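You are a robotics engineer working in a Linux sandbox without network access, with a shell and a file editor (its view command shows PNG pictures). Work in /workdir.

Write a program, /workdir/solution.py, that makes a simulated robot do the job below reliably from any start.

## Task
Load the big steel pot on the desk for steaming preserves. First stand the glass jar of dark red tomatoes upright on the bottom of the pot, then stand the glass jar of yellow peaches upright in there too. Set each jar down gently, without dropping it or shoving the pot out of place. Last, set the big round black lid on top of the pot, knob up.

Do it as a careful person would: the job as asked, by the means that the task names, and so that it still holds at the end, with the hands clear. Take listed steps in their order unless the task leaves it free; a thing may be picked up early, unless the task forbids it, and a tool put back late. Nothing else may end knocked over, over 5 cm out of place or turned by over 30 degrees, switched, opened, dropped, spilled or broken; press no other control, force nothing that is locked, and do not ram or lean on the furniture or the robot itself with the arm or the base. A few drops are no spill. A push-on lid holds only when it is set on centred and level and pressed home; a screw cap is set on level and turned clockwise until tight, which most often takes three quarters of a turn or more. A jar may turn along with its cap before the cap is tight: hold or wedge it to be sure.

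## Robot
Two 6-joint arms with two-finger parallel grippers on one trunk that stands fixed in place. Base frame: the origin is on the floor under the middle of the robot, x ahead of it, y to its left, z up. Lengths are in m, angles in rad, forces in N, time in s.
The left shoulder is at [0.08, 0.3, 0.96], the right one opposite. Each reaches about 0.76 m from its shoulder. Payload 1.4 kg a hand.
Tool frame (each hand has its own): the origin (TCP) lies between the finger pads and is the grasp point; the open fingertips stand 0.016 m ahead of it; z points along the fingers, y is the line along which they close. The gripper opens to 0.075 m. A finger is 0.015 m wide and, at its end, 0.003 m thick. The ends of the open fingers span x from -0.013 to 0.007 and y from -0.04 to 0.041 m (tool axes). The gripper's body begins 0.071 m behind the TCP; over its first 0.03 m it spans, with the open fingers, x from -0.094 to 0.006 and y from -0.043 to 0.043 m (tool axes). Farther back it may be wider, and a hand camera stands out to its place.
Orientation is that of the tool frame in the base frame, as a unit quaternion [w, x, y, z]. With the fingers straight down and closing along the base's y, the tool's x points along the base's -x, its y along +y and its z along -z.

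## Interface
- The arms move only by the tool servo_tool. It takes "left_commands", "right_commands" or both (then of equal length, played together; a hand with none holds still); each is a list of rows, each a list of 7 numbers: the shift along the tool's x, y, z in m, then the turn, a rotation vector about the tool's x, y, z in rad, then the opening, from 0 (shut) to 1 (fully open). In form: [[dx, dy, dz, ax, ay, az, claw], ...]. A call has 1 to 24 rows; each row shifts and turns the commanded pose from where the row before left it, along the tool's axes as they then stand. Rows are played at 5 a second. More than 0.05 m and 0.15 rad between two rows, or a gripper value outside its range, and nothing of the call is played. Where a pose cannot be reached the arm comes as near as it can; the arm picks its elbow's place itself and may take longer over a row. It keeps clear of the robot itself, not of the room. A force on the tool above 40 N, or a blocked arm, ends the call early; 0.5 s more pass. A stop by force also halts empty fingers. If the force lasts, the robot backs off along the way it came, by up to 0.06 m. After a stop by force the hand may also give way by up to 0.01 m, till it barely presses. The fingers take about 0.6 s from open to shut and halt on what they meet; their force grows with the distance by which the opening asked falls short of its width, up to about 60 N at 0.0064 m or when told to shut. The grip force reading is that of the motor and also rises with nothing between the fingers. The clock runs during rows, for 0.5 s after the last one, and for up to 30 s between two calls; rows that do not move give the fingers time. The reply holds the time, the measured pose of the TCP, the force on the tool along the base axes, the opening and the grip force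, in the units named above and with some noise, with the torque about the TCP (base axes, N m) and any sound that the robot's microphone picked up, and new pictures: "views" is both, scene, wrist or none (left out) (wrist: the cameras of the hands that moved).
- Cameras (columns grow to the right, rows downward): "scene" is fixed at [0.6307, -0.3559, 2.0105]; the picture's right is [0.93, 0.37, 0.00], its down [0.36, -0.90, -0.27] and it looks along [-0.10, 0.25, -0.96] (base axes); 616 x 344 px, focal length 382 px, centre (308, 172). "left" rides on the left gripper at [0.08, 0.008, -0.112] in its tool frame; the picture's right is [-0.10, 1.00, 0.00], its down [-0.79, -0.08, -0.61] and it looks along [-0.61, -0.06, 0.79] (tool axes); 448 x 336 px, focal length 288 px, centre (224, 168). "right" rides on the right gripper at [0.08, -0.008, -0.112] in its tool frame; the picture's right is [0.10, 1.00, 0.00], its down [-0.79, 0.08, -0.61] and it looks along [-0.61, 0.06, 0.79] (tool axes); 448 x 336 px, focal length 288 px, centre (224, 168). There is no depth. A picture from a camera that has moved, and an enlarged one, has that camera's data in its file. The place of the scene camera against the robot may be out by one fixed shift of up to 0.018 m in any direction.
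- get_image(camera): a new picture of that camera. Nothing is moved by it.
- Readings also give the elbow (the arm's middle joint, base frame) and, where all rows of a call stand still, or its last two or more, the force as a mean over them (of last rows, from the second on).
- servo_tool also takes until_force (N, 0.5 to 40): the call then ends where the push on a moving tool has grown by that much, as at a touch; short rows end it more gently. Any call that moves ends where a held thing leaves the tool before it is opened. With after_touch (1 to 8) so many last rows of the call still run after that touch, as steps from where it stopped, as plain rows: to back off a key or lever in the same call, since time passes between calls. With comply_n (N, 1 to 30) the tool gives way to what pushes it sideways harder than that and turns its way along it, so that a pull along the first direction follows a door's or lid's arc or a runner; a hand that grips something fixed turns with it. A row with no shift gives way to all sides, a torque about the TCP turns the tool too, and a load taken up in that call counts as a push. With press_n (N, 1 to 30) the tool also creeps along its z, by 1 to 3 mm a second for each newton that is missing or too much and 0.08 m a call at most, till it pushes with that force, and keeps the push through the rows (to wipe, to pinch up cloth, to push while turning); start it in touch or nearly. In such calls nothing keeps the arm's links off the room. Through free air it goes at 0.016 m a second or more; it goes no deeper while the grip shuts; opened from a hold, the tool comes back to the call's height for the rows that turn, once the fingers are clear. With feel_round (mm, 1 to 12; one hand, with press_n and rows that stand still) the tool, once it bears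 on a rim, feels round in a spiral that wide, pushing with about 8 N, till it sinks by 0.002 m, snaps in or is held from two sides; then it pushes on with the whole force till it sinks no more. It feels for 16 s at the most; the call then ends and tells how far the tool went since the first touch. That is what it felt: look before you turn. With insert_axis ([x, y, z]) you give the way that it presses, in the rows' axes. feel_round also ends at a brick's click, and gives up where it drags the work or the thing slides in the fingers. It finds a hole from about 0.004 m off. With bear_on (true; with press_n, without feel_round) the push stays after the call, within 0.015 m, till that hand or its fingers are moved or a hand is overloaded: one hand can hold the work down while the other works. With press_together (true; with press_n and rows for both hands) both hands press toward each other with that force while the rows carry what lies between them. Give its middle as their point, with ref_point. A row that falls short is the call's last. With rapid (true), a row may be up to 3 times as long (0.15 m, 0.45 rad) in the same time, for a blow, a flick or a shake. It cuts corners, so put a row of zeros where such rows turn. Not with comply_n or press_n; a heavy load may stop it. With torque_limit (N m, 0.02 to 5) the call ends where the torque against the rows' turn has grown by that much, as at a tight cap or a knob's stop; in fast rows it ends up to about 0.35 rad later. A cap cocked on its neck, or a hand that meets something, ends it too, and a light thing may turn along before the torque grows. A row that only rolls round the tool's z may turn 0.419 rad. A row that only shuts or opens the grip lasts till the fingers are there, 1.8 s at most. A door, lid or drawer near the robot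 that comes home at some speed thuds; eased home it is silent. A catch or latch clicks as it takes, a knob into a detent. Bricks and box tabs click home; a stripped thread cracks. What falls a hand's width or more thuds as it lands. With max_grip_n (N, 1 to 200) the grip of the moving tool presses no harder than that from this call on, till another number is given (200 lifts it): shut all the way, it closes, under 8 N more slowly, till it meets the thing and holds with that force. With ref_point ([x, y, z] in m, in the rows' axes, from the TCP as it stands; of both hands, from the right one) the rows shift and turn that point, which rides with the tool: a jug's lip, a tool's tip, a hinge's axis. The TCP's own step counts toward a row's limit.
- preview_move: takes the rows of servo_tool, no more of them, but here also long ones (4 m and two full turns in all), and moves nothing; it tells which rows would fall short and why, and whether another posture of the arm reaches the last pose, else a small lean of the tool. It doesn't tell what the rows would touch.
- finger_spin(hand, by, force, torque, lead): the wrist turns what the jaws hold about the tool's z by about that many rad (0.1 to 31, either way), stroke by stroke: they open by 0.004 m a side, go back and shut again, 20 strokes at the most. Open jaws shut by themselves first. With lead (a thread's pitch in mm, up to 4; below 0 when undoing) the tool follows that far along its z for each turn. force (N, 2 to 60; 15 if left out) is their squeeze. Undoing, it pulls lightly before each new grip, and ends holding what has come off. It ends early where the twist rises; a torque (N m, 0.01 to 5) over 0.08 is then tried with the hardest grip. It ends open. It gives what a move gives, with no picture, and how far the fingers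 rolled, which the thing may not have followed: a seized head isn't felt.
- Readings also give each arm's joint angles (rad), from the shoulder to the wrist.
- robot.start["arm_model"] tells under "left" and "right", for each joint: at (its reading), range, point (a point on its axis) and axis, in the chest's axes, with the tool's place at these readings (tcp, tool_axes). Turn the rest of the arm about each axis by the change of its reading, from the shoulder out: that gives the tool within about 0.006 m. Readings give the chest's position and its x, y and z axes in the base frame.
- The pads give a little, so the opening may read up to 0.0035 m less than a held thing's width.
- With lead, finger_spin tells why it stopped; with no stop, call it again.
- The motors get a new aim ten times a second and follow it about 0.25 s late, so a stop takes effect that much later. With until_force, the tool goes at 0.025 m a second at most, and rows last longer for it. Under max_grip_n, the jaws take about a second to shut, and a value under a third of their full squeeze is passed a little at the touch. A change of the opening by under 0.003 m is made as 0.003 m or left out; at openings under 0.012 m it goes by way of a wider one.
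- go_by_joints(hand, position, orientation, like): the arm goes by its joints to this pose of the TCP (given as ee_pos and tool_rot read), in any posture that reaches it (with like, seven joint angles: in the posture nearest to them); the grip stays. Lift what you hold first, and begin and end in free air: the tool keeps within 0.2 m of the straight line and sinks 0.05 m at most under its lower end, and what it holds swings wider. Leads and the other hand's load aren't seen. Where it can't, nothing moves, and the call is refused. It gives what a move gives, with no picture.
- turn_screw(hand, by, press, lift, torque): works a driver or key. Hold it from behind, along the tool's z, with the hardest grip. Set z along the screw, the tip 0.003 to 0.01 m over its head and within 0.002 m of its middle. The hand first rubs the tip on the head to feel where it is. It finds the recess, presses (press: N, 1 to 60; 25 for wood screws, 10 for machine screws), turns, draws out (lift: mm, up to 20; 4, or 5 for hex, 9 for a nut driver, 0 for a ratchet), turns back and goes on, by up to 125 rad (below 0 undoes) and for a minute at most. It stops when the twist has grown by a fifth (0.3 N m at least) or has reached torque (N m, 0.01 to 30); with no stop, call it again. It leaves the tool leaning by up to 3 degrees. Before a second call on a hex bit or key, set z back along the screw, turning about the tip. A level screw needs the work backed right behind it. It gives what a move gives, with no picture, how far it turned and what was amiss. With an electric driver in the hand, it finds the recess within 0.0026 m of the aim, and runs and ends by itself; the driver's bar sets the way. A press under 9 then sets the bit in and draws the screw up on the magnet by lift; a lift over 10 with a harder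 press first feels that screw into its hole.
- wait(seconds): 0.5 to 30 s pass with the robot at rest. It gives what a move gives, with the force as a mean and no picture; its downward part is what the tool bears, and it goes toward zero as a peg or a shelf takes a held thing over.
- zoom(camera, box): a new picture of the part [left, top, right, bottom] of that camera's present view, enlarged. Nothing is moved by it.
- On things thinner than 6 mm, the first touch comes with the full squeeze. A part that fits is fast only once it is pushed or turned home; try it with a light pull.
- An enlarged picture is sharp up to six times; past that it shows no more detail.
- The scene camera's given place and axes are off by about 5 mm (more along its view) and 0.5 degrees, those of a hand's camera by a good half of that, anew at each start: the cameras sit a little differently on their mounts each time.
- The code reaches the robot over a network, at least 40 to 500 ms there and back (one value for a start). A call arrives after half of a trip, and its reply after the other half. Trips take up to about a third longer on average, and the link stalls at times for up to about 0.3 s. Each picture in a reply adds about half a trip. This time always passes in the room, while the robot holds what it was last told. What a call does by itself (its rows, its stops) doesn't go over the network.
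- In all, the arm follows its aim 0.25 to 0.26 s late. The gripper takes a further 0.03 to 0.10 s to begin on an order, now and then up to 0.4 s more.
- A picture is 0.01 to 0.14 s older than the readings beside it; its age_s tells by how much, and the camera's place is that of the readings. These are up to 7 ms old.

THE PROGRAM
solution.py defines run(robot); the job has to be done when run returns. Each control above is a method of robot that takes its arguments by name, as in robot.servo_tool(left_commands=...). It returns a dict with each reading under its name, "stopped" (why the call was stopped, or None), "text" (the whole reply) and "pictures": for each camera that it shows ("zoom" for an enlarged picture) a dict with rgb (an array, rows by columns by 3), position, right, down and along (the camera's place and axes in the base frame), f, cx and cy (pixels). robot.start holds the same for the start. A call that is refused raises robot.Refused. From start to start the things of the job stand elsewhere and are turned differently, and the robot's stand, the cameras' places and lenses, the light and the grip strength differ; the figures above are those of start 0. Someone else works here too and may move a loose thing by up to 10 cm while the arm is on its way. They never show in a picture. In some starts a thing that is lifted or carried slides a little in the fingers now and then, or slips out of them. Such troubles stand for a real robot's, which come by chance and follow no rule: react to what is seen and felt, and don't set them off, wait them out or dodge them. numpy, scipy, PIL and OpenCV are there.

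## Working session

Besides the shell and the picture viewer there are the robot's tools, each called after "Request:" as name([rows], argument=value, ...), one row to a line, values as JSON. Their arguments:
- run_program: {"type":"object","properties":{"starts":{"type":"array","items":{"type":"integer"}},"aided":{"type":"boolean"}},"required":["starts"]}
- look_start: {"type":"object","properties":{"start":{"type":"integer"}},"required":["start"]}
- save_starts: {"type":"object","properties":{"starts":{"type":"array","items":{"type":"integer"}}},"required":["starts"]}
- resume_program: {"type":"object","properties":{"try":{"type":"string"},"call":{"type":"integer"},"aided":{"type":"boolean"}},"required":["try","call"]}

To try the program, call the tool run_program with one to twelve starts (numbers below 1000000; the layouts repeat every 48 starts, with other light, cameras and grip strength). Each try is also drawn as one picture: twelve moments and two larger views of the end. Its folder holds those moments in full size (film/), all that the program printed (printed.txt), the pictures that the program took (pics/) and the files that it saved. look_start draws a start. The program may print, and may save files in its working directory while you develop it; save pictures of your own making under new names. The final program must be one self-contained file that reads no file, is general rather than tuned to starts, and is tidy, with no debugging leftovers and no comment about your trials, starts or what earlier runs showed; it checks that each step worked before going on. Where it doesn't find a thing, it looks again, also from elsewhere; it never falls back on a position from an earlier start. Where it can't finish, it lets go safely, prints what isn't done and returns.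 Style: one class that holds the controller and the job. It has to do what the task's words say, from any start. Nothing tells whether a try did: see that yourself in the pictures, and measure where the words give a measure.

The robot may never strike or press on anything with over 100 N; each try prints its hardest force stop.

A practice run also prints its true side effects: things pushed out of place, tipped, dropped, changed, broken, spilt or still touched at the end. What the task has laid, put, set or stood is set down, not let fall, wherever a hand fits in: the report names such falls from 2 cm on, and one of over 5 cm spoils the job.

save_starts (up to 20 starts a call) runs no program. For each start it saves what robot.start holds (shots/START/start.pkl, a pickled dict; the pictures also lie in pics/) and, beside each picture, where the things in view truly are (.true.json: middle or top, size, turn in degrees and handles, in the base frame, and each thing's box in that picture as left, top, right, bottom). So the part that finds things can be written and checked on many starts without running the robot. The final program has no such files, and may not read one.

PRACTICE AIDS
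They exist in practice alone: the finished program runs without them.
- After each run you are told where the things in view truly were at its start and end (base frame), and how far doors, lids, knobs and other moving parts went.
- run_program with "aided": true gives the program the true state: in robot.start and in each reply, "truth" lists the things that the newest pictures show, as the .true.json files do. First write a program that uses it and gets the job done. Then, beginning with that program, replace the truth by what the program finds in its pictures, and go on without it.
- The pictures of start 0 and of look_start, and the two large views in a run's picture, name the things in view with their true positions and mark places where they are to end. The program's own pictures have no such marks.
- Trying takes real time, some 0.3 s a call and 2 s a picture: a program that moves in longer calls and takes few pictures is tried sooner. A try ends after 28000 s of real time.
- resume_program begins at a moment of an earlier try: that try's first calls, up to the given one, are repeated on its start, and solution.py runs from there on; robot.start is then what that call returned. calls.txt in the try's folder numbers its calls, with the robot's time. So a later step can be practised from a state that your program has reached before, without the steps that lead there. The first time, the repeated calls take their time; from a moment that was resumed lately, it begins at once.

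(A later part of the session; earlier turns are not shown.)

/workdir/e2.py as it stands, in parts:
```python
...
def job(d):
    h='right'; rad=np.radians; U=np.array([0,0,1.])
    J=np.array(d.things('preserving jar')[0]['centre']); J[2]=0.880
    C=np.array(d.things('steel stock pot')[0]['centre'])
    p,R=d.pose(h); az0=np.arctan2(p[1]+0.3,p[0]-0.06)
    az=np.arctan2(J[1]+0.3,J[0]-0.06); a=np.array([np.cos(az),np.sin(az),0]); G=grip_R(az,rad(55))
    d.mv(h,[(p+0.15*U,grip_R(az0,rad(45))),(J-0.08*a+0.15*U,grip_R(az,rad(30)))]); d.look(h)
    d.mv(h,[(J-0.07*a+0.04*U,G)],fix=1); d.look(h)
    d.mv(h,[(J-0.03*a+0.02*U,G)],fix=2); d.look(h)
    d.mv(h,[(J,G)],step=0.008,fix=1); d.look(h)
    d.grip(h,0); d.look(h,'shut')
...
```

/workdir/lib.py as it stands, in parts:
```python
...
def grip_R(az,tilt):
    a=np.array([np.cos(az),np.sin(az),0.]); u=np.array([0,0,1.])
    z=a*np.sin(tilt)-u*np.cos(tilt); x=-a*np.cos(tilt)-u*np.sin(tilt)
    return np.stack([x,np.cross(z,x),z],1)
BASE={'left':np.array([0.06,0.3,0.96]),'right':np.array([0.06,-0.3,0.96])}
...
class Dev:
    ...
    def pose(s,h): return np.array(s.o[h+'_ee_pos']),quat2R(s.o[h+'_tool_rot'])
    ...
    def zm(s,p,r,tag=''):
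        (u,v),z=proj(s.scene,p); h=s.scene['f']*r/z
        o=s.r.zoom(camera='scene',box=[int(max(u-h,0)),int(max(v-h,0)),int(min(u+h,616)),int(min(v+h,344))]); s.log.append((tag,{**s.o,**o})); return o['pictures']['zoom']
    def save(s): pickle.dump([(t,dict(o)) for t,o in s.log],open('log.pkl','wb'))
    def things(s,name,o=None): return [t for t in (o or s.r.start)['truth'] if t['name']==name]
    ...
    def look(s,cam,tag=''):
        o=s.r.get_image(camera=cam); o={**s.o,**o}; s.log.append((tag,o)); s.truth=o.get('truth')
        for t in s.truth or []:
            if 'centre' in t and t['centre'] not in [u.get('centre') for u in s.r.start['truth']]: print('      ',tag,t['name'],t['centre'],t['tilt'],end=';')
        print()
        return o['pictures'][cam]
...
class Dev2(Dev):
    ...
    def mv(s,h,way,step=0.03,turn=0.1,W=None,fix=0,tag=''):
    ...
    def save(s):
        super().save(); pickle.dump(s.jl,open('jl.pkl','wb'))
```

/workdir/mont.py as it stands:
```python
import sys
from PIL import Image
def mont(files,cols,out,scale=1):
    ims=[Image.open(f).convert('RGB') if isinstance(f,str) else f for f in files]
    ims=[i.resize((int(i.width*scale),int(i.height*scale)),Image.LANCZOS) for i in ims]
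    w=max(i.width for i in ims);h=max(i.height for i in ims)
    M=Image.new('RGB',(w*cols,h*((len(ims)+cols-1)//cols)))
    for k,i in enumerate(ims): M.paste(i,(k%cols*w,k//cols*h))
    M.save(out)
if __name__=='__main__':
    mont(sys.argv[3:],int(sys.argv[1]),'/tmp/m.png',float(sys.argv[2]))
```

```bash
cd /workdir; sed 's/preserving //; s/  */ /g; s/\. /,/g' runs/009_start2/printed.txt | grep -v '^$' | head -88 | cut -c1-150;  python3 mont.py 5 0.85 $(ls runs/009_start2/pics/*left.png | tail -12|head -4)  $(ls runs/009_start2/pics/*left.png | tail -2) $(ls runs/009_start2/pics/*right.png | tail -11 | sed -n '1,3p;6,11p')
```

```text
 t5.2 miss [0.3 0.7 0.2] [ 0.2 0.1 -0,] dq [-4,-9,8,0,-2,5.] ff [ -5,-12,12,-4,-4,3.] W5 0.01 F [-6.0, 0.3, -4.6] 0.0749
 t8.0 miss [-1.1 0.2 2,] [-0.2 -0.4 0,] dq [ -2,-11,-4,-0,3,1.] ff [ -2,-0,-12,4,4,3.] W5 -0.02 F [0.6, 0.1, 2.8] 0.0749
 fix t9.2 miss [-1.8 0.8 -3,] [0.2 0.6 0.2] dq [ 1,-9,11,0,2,-5.] ff [ 1,-12,8,-4,-2,-3.] W5 0.01 F [-6.2, 0.6, -1.2] 0.0749
 t11.4 miss [-0.3 0.1 -0.8] [-0.1 0.2 0.1] dq [ -1,-11,11,7,4,-5.] ff [ -1,-12,12,4,4,-3.] W5 0.40 F [-5.9, 0.4, 0.5] 0.0749
 fix t12.6 miss [ 0.6 -0.5 0.9] [-0.1 0.1 -0.1] dq [ 1,-5,3,10,1,-4.] ff [ 1,-5,9,4,4,-3.] W5 0.58 F [-1.6, 0.3, 0.1] 0.0749
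 fix t13.7 miss [-1.2 -0.1 -1.6] [-0,0.1 -0,] dq [ 2,-4,-2,-2,-4,-4.] ff [ 3,-4,-9,4,-4,-3.] W5 -0.11 F [1.4, -0.6, 1.6] 0.0749
 t16.4 miss [-0.8 0.4 -1,] [0.1 0.3 0,] dq [ -1,-12,12,10,-2,-3.] ff [ -1,-12,12,4,-3,-3.] W5 0.57 F [-3.9, 0.6, 1.9] 0.0749
 fix t17.7 miss [-0.9 0,-0.8] [0.1 0.3 0,] dq [ -2,-10,9,11,3,-4.] ff [ -1,-10,10,4,1,-3.] W5 0.62 F [-3.2, 0.5, 0.7] 0.0749
grip 0.0691 55.4
 t23.3 miss [0.5 0.5 1.1] [-0.2 -0.1 0,] dq [-2,-9,-2,5,0,0.] ff [-5,-8,-1,4,4,2.] W5 6.29 F [-1.0, -1.7, -4.1] 0.0691
 t25.9 miss [ 1,-1.6 -0.3] [-0.1 -0.2 -0.2] dq [ 2,16,11,-11,-5,-4.] ff [ 5,12,12,-4,-4,-3.] W5 6.86 F [0.3, 0.4, -10.9] 0.0691
 lift jar [0.507, -0.408, 0.848] 0;
 t29.7 miss [ 1.2 2,-0.1] [ 0.1 -0.2 0.4] dq [ -2,-12,15,-10,1,-2.] ff [ -5,-12,12,-4,-4,-3.] W5 6.92 F [-6.2, 1.6, -12.3] 0.0691
 fix t30.9 miss [ 0.2 -1.2 -1.1] [ 0.1 0,-0.1] dq [ 1,-10,14,-6,8,2.] ff [ 5,-12,12,-4,4,2.] W5 7.16 F [-2.5, 0.9, -10.1] 0.0691
 high jar [0.505, -0.407, 1.057] 0;
 t35.8 miss [-1.9 0.9 0.9] [ 0.5 -0,0.2] dq [ -5,-22,27,-13,5,7.] ff [ -5,-12,12,-4,-4,3.] W5 6.67 F [-8.6, -3.4, -13.5] 0.0691
 fix t37.0 miss [-0.7 1,0.6] [ 0.3 -0.1 0.1] dq [ -4,-17,20,-11,8,6.] ff [ -5,-12,12,-4,4,3.] W5 6.81 F [-6.9, -2.0, -12.4] 0.0691
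 over jar [0.553, -0.101, 1.057] 0;
 t41.2 miss [-2.3 -1.7 -0.5] [-0.1 0.5 0,] dq [ 3,-18,19,13,7,2.] ff [ 5,-12,12,4,4,3.] W5 8.31 F [-15.3, -4.1, -13.0] 0.0691
 fix t42.4 miss [-2.3 0.9 0.8] [-0.2 0.3 0.1] dq [ -2,-15,11,15,1,-4.] ff [ -5,-12,12,4,4,-3.] W5 8.45 F [-8.5, -2.1, -11.1] 0.0691
 in jar [0.628, -0.08, 0.951] 1;
 t46.5 miss [-2.8 -2.1 -2.4] [-0.2 0.8 -0.2] dq [ 4,-16,-4,15,-6,-1.] ff [ 5,-12,-12,4,-4,-3.] W5 8.43 F [0.6, 0.4, -5.2] 0.0691
 fix t47.7 miss [-1.2 0.5 -0.1] [-0.3 0.1 0.3] dq [ -1,-13,9,11,-4,-3.] ff [ -2,-12,8,4,-4,3.] W5 8.15 F [-10.7, -3.1, -8.5] 0.0691
 low jar [0.629, -0.08, 0.84] 1; low phone charger [1.036, 0.08, 0.801] 0;
 t50.5 miss [ 0.6 -1.3 3.4] [-0,-0.5 -0.1] dq [ 3,-20,1,-0,-3,-6.] ff [ 5,-12,-3,4,-2,-3.] W5 7.47 F [7.1, 3.5, -5.6] 0.0691
[0.6328, -0.08, 0.9034]
 t51.7 miss [-2.7 1.3 0.1] [-0.1 0.3 0.3] dq [ -2,-17,-6,11,-2,-4.] ff [ -5,-12,-11,4,-4,-3.] W5 8.19 F [6.3, 1.5, -6.5] 0.0691
[0.6295, -0.0774, 0.8961]
 t52.8 miss [-2.1 -1.3 0.3] [-0.1 0.3 0,] dq [ 4,-19,-5,10,6,-4.] ff [ 5,-12,-12,4,4,-3.] W5 8.15 F [3.9, 0.8, -5.0] 0.0691
[0.6301, -0.08, 0.8923]
 t54.2 miss [-0.8 -1.4 2.1] [-0.1 0.1 -0.3] dq [ -3,-19,-1,10,-0,-1.] ff [ -2,-12,-4,4,4,-3.] W5 8.12 F [-8.3, -3.0, -5.9] 0.0691
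[0.6314, -0.0801, 0.8901]
 t55.6 miss [-0.9 1.2 3.4] [ 0.2 -0.4 0,] dq [ -3,-22,-2,-5,-5,5.] ff [ -5,-12,-12,4,-4,3.] W5 7.20 F [-7.0, -2.0, -4.3] 0.0691
[0.6313, -0.0775, 0.8874]
 t56.9 miss [ 1,-1.1 8.1] [ 0.2 -0.7 -0.2] dq [ 3,-27,12,2,-5,3.] ff [ 5,-12,10,4,-4,3.] W5 7.60 F [2.1, -0.8, -6.0] 0.0691
[0.6332, -0.0798, 0.8881]
 t58.1 miss [ 2.7 2.1 11.7] [ 0.6 -1.5 0.2] dq [ -4,-28,-0,-12,-1,3.] ff [ -5,-12,0,4,-4,3.] W5 6.78 F [-8.0, -2.4, -3.9] 0.0691
[0.6349, -0.0766, 0.8877]
 t59.3 miss [ 3.1 1.4 15.6] [ 0.7 -1.6 0.2] dq [ -1,-34,-17,-11,8,3.] ff [ -0,-12,-12,-4,4,3.] W5 6.83 F [0.2, 0.1, -3.3] 0.0691
[0.6353, -0.0773, 0.8876]
 down jar [0.634, -0.078, 0.824] 1; down phone charger [1.036, 0.08, 0.801] 0;
 t62.5 miss [-0.1 0.2 -2.6] [ 0.3 -0,-0.3] dq [ -0,-10,-3,-19,3,10.] ff [ -1,-12,-12,-4,4,3.] W5 -1.15 F [1.8, 0.6, 1.5] 0.0691
 unload jar [0.635, -0.078, 0.824] 1; unload phone charger [1.036, 0.08, 0.801] 0;
grip 0.0749 0.0
 open jar [0.635, -0.078, 0.824] 0; open phone charger [1.036, 0.08, 0.801] 0;
 t70.0 miss [-1.2 0.2 -1.3] [ 0,-0.1 0.2] dq [ -4,5,4,-14,6,-5.] ff [ -5,12,-12,-4,4,-3.] W5 -0.87 F [6.7, 0.8, 2.4] 0.0749
 out jar [0.635, -0.078, 0.824] 0;
 t73.9 miss [-2.3 -1.6 4.5] [-0.5 -0.8 -0,] dq [ -6,2,4,7,1,-11.] ff [ 5,12,12,-4,-4,3.] W5 0.82 F [1.9, -1.3, 2.2] 0.0749
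 out jar [0.635, -0.078, 0.824] 0;
 t76.8 miss [-2,0,-0.7] [-0.1 0.5 -0,] dq [ -4,11,-11,12,1,3.] ff [ -5,12,-12,4,4,3.] W5 1.46 F [3.7, -0.4, 2.3] 0.0749
 jar [0.635, -0.078, 0.824] 0;
 t79.6 miss [-2.6 0.9 -2.3] [0.1 0.4 0.2] dq [ 6,-13,-5,6,-2,-3.] ff [ 5,-12,-12,4,-4,-3.] W5 0.34 F [-0.4, -0.5, 3.5] 0.0749
 fix t81.1 miss [ 0.6 -2.1 -0.7] [-0.1 0.2 -0.3] dq [ 1,-7,1,9,2,-2.] ff [ 5,-12,7,4,4,-2.] W5 0.55 F [-3.6, 1.1, -0.4] 0.0749
 jar [0.635, -0.078, 0.824] 0; paper towel roll [0.86, 0.425, 0.895] 0; filament spool [0.795, 0.524, 0.996] 90;
 t83.4 miss [0.6 1.9 0,] [ 0.3 -0.2 0.2] dq [ -3,-11,13,-1,0,2.] ff [ -5,-12,12,4,-4,-3.] W5 -0.06 F [-7.4, -0.9, 2.7] 0.0749
 fix t84.6 miss [ 0.9 -2.2 0.8] [-0.2 -0.1 -0.3] dq [ 2,-5,8,-2,1,1.] ff [ 5,-5,12,-4,4,3.] W5 -0.12 F [-1.3, 1.2, 0.9] 0.0749
 jar [0.635, -0.078, 0.824] 0; paper towel roll [0.86, 0.425, 0.895] 0; filament spool [0.795, 0.524, 0.996] 90;
 t87.5 miss [1.7 1.3 1.4] [ 0.2 -0.2 0.2] dq [ -4,-11,6,-2,-0,-2.] ff [ -5,-12,12,-4,-4,-3.] W5 -0.09 F [-5.9, -0.6, 2.2] 0.0749
 fix t88.7 miss [ 1.4 -1.5 1.2] [-0,-0.4 0.1] dq [-3,-8,-7,-4,9,-0.] ff [ 1,-9,-6,4,4,3.] W5 -0.21 F [2.0, 0.4, 0.3] 0.0749
 jar [0.635, -0.078, 0.824] 0; paper towel roll [0.86, 0.425, 0.895] 0; filament spool [0.795, 0.524, 0.996] 90; mains adapter [1.036, 0.27, 0.803] 0;
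grip 0.0382 56.7
 shut jar [0.635, -0.078, 0.824] 0; shut stock pot lid [0.596, 0.277, 0.787] 0; shut paper towel roll [0.86, 0.425, 0.895] 0; shut filament spool [0.7
 t93.7 miss [3.9 0.2 5.1] [-0.1 -1.3 0.1] dq [ -4,-8,4,-25,-5,-4.] ff [-5,-4,4,-4,-4,-3.] W5 2.58 F [-3.0, 0.2, -3.7] 0.0382
 load jar [0.635, -0.078, 0.824] 0; load stock pot lid [0.596, 0.277, 0.787] 0; load paper towel roll [0.86, 0.425, 0.895] 0; load filament spool [0.7
 t96.6 miss [ 4.9 -0.6 5.5] [ 0.1 -1.7 -0.1] dq [ -1,10,12,-36,-3,-1.] ff [ 0,12,12,-4,-4,-3.] W5 3.94 F [0.8, 0.0, -8.8] 0.0382
 lift jar [0.635, -0.078, 0.824] 0; lift stock pot lid [0.597, 0.278, 0.836] 0; lift paper towel roll [0.86, 0.425, 0.895] 0; lift filament spool [0.7
 t100.4 miss [-1.2 0.7 -2.9] [0,0.3 0.3] dq [ -5,-15,24,-7,4,1.] ff [ -5,-12,12,-4,0,3.] W5 3.55 F [-8.0, 0.3, -9.9] 0.0382
 fix t101.6 miss [-1.6 1.8 -7.2] [ 0.1 1.4 -0.1] dq [ 0,-4,14,12,-0,1.] ff [ -4,-12,12,-4,4,-3.] W5 4.64 F [-9.3, 0.2, -10.3] 0.0382
 high jar [0.635, -0.078, 0.824] 0; high stock pot lid [0.59, 0.278, 1.045] 3; high filament spool [0.795, 0.524, 0.996] 90; high paper towel roll [0.
 t104.5 miss [-3,0.1 -2.6] [ 0,0.7 -0,] dq [ -6,-14,-4,11,-6,1.] ff [ -5,-12,-12,4,-4,3.] W5 1.88 F [-0.1, -0.4, 1.9] 0.0749
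 under jar [0.635, -0.078, 0.824] 0; under stock pot lid [0.59, 0.279, 1.045] 3; under filament spool [0.795, 0.524, 0.996] 90; under paper towel roll
 t107.5 miss [-1,0,3.8] [-0.2 -0.8 0.3] dq [ -0,6,6,2,12,-13.] ff [ 5,12,12,-4,4,-3.] W5 0.22 F [2.0, -0.6, -0.5] 0.0749
 t112.2 miss [-3.3 -0.1 -7.2] [ 0.7 0.9 -0.2] dq [ 2,-13,30,1,3,-4.] ff [ 5,-12,12,-4,4,-3.] W5 3.98 F [-12.6, 9.4, -12.6] 0.0382
 fix t113.5 miss [-0.4 1.2 -6.6] [0.7 0.7 0,] dq [-4,-6,17,12,3,-1.] ff [ -5,-12,12,4,1,-3.] W5 4.63 F [-8.7, 5.9, -9.9] 0.0382
 over jar [0.635, -0.078, 0.824] 0; over stock pot lid [0.529, -0.065, 1.023] 3;
 jar [0.635, -0.078, 0.824] 0; stock pot lid [0.529, -0.065, 1.023] 3;
 t117.0 miss [ 0.4 0.2 -3.2] [ 0.5 0.6 -0.1] dq [ -1,21,-18,26,2,4.] ff [-2,6,5,4,4,3.] W5 5.46 F [9.7, -7.4, 0.3] 0.0382
[0.5303, -0.0754, 1.0568]
 t118.2 miss [-1.3 -1.8 -9.8] [ 0.7 1.1 -0.1] dq [ -1,27,-13,13,-4,-1.] ff [ 3,12,-12,4,-4,3.] W5 4.74 F [0.3, -0.5, -4.6] 0.0382
[0.5286, -0.0774, 1.0462]
 t119.5 miss [ 0.3 0.7 -6.4] [0.3 0.8 0.1] dq [ -3,21,-12,11,-7,-6.] ff [ -5,12,-12,4,-3,-3.] W5 4.57 F [-2.0, -0.1, -4.9] 0.0382
[0.5302, -0.0749, 1.0456]
 t120.7 miss [-1,-2.6 -3,] [-0.1 0.2 -0.2] dq [ 1,15,-7,-3,-7,-7.] ff [ 5,12,-12,4,-4,-3.] W5 3.77 F [0.6, 0.1, -4.7] 0.0382
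[0.5289, -0.0782, 1.045]
 t121.8 miss [ 1.6 -0.9 0.4] [-0.5 -0.1 0.3] dq [ -4,16,-15,-3,-4,-9.] ff [ -5,12,-12,4,-4,-3.] W5 3.77 F [12.4, -9.0, 1.0] 0.0382
[0.5315, -0.0765, 1.0444]
 t123.0 miss [ 0.6 -2.1 3.6] [-0.7 -0.4 0,] dq [ -1,10,-14,-7,-6,-9.] ff [ 0,12,-12,4,-4,-3.] W5 3.52 F [7.1, -6.8, 0.7] 0.0382
[0.5305, -0.0777, 1.0436]
```

View /tmp/m.png

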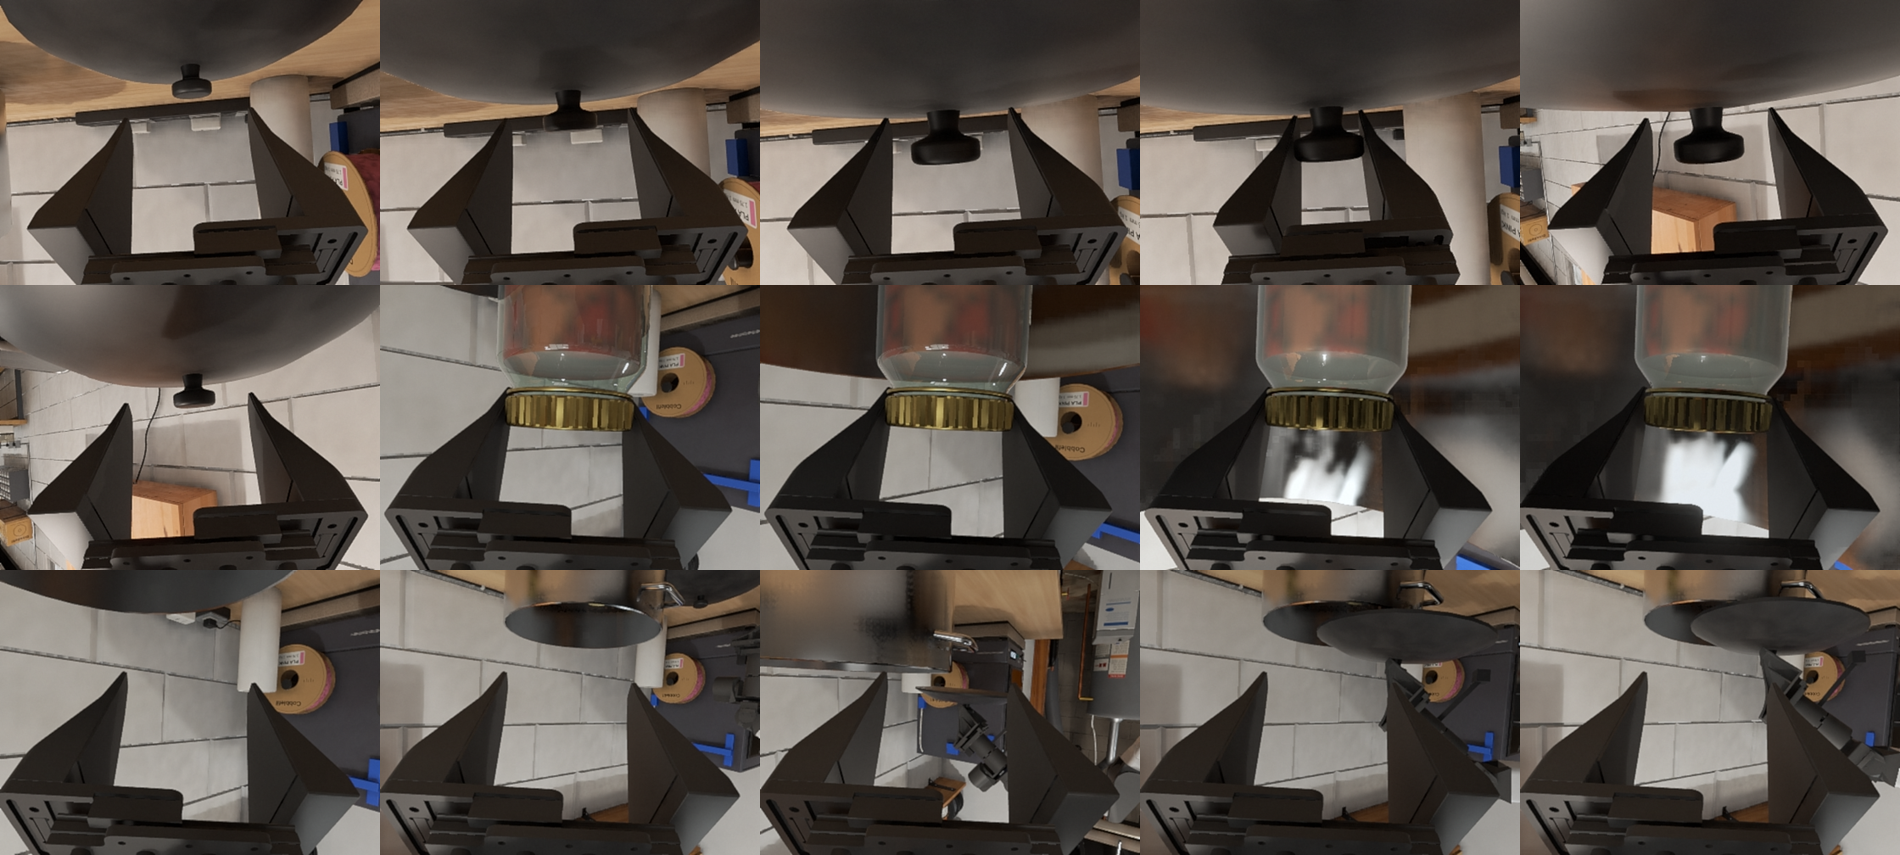

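```bash
cd /workdir; sed -i 's/HF=np.array(.*/HF=np.array([0.003,0.012,0.012,0.010,0.004,0.004])/' lib.py
cat > e3.py <<'E'
def run(robot):
    d=Dev2(robot)
    try: job(d)
    finally: d.save()
def job(d):
    rad=np.radians; U=np.array([0,0,1.])
    d.log.append(('start',d.r.start))
    C=np.array(d.things('steel stock pot')[0]['centre']); K=np.array(d.things('stock pot lid')[0]['handles'][0])
    Js=[np.array(t['centre'])+[0,0,0.06] for t in d.things('preserving jar')]
    def A(az): return np.array([np.cos(az),np.sin(az),0])
    def azi(h,p): return np.arctan2(*(p-BASE[h])[1::-1])
    for h,pa in(('left',0.15),('right',-0.9)):
        p,R=d.pose(h); a0=azi(h,p); G=grip_R(a0,0)
        d.mv(h,[(p+0.1*U,G),(BASE[h]+0.33*A(a0)+0.1*U,grip_R(a0,rad(30))),(BASE[h]+0.33*A(pa)+0.1*U,grip_R(pa,rad(30)))],step=0.04,turn=0.12)
    d.look('scene','scene'); d.zm(C+0.11*U,0.19,'zpot'); d.zm(K-0.05*U,0.19,'zlid')
    for J in Js: d.zm(J,0.08,'zjar')
    h='right'
    a0=azi(h,(Js[0]+Js[1])/2); d.mv(h,[(BASE[h]+0.36*A(a0)+0.1*U,grip_R(a0,rad(25)))],step=0.04,turn=0.12); d.look(h,'survey')
    for k,J in enumerate(Js):
        az=azi(h,J); a=A(az); G=grip_R(az,rad(55))
        d.mv(h,[(J-0.08*a+0.12*U,grip_R(az,rad(45))),(J-0.08*a+0.05*U,grip_R(az,rad(45)))]); d.look(h,f'jar{k}far')
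        d.mv(h,[(J-0.035*a+(0.016 if k==0 else 0.045)*U,G)]); d.look(h,f'jar{k}near')
        d.mv(h,[(J-0.05*a+0.12*U,G)])
    az=azi(h,C); a=A(az); P=BASE[h]+min(0.5,np.linalg.norm((C-BASE[h])[:2])-0.1)*a; P[2]=1.06
    p,R=d.pose(h); p[2]=1.06
    d.mv(h,[(p,R),(P,grip_R(az,rad(40)))]); d.look(h,'pot')
    d.mv(h,[(BASE[h]+0.36*A(0)+0.1*U,grip_R(0,rad(35)))],step=0.04,turn=0.12)
    h='left'; az=azi(h,K); a=A(az); G=grip_R(az,rad(57)); d.look(h,'lidsurvey')
    d.mv(h,[(K-0.08*a+0.14*U,grip_R(az,rad(40))),(K-0.08*a+0.05*U,grip_R(az,rad(45)))]); d.look(h,'lidfar')
    d.mv(h,[(K-0.045*a+0.016*U,G)]); d.look(h,'lidnear')
    d.mv(h,[(K-0.01*a+0.006*U,G)]); d.look(h,'lidat')
    o=d.r.zoom(camera=h,box=[160,80,290,200]); d.log.append(('zknob',{**d.o,**o}))
    d.mv(h,[(K-0.05*a+0.1*U,G)])
    print(d.r.preview_move(left_commands=[[0,0,0.01,0,0,0,1],[0,0,-0.1,0,0,0,1],[0,0,-0.1,0,0,0,1],[0,0,-0.1,0,0,0,1],[0,0,1,0,0,0,1]]))
E
cat lib.py e3.py > solution.py
```

```text
(no output)
```

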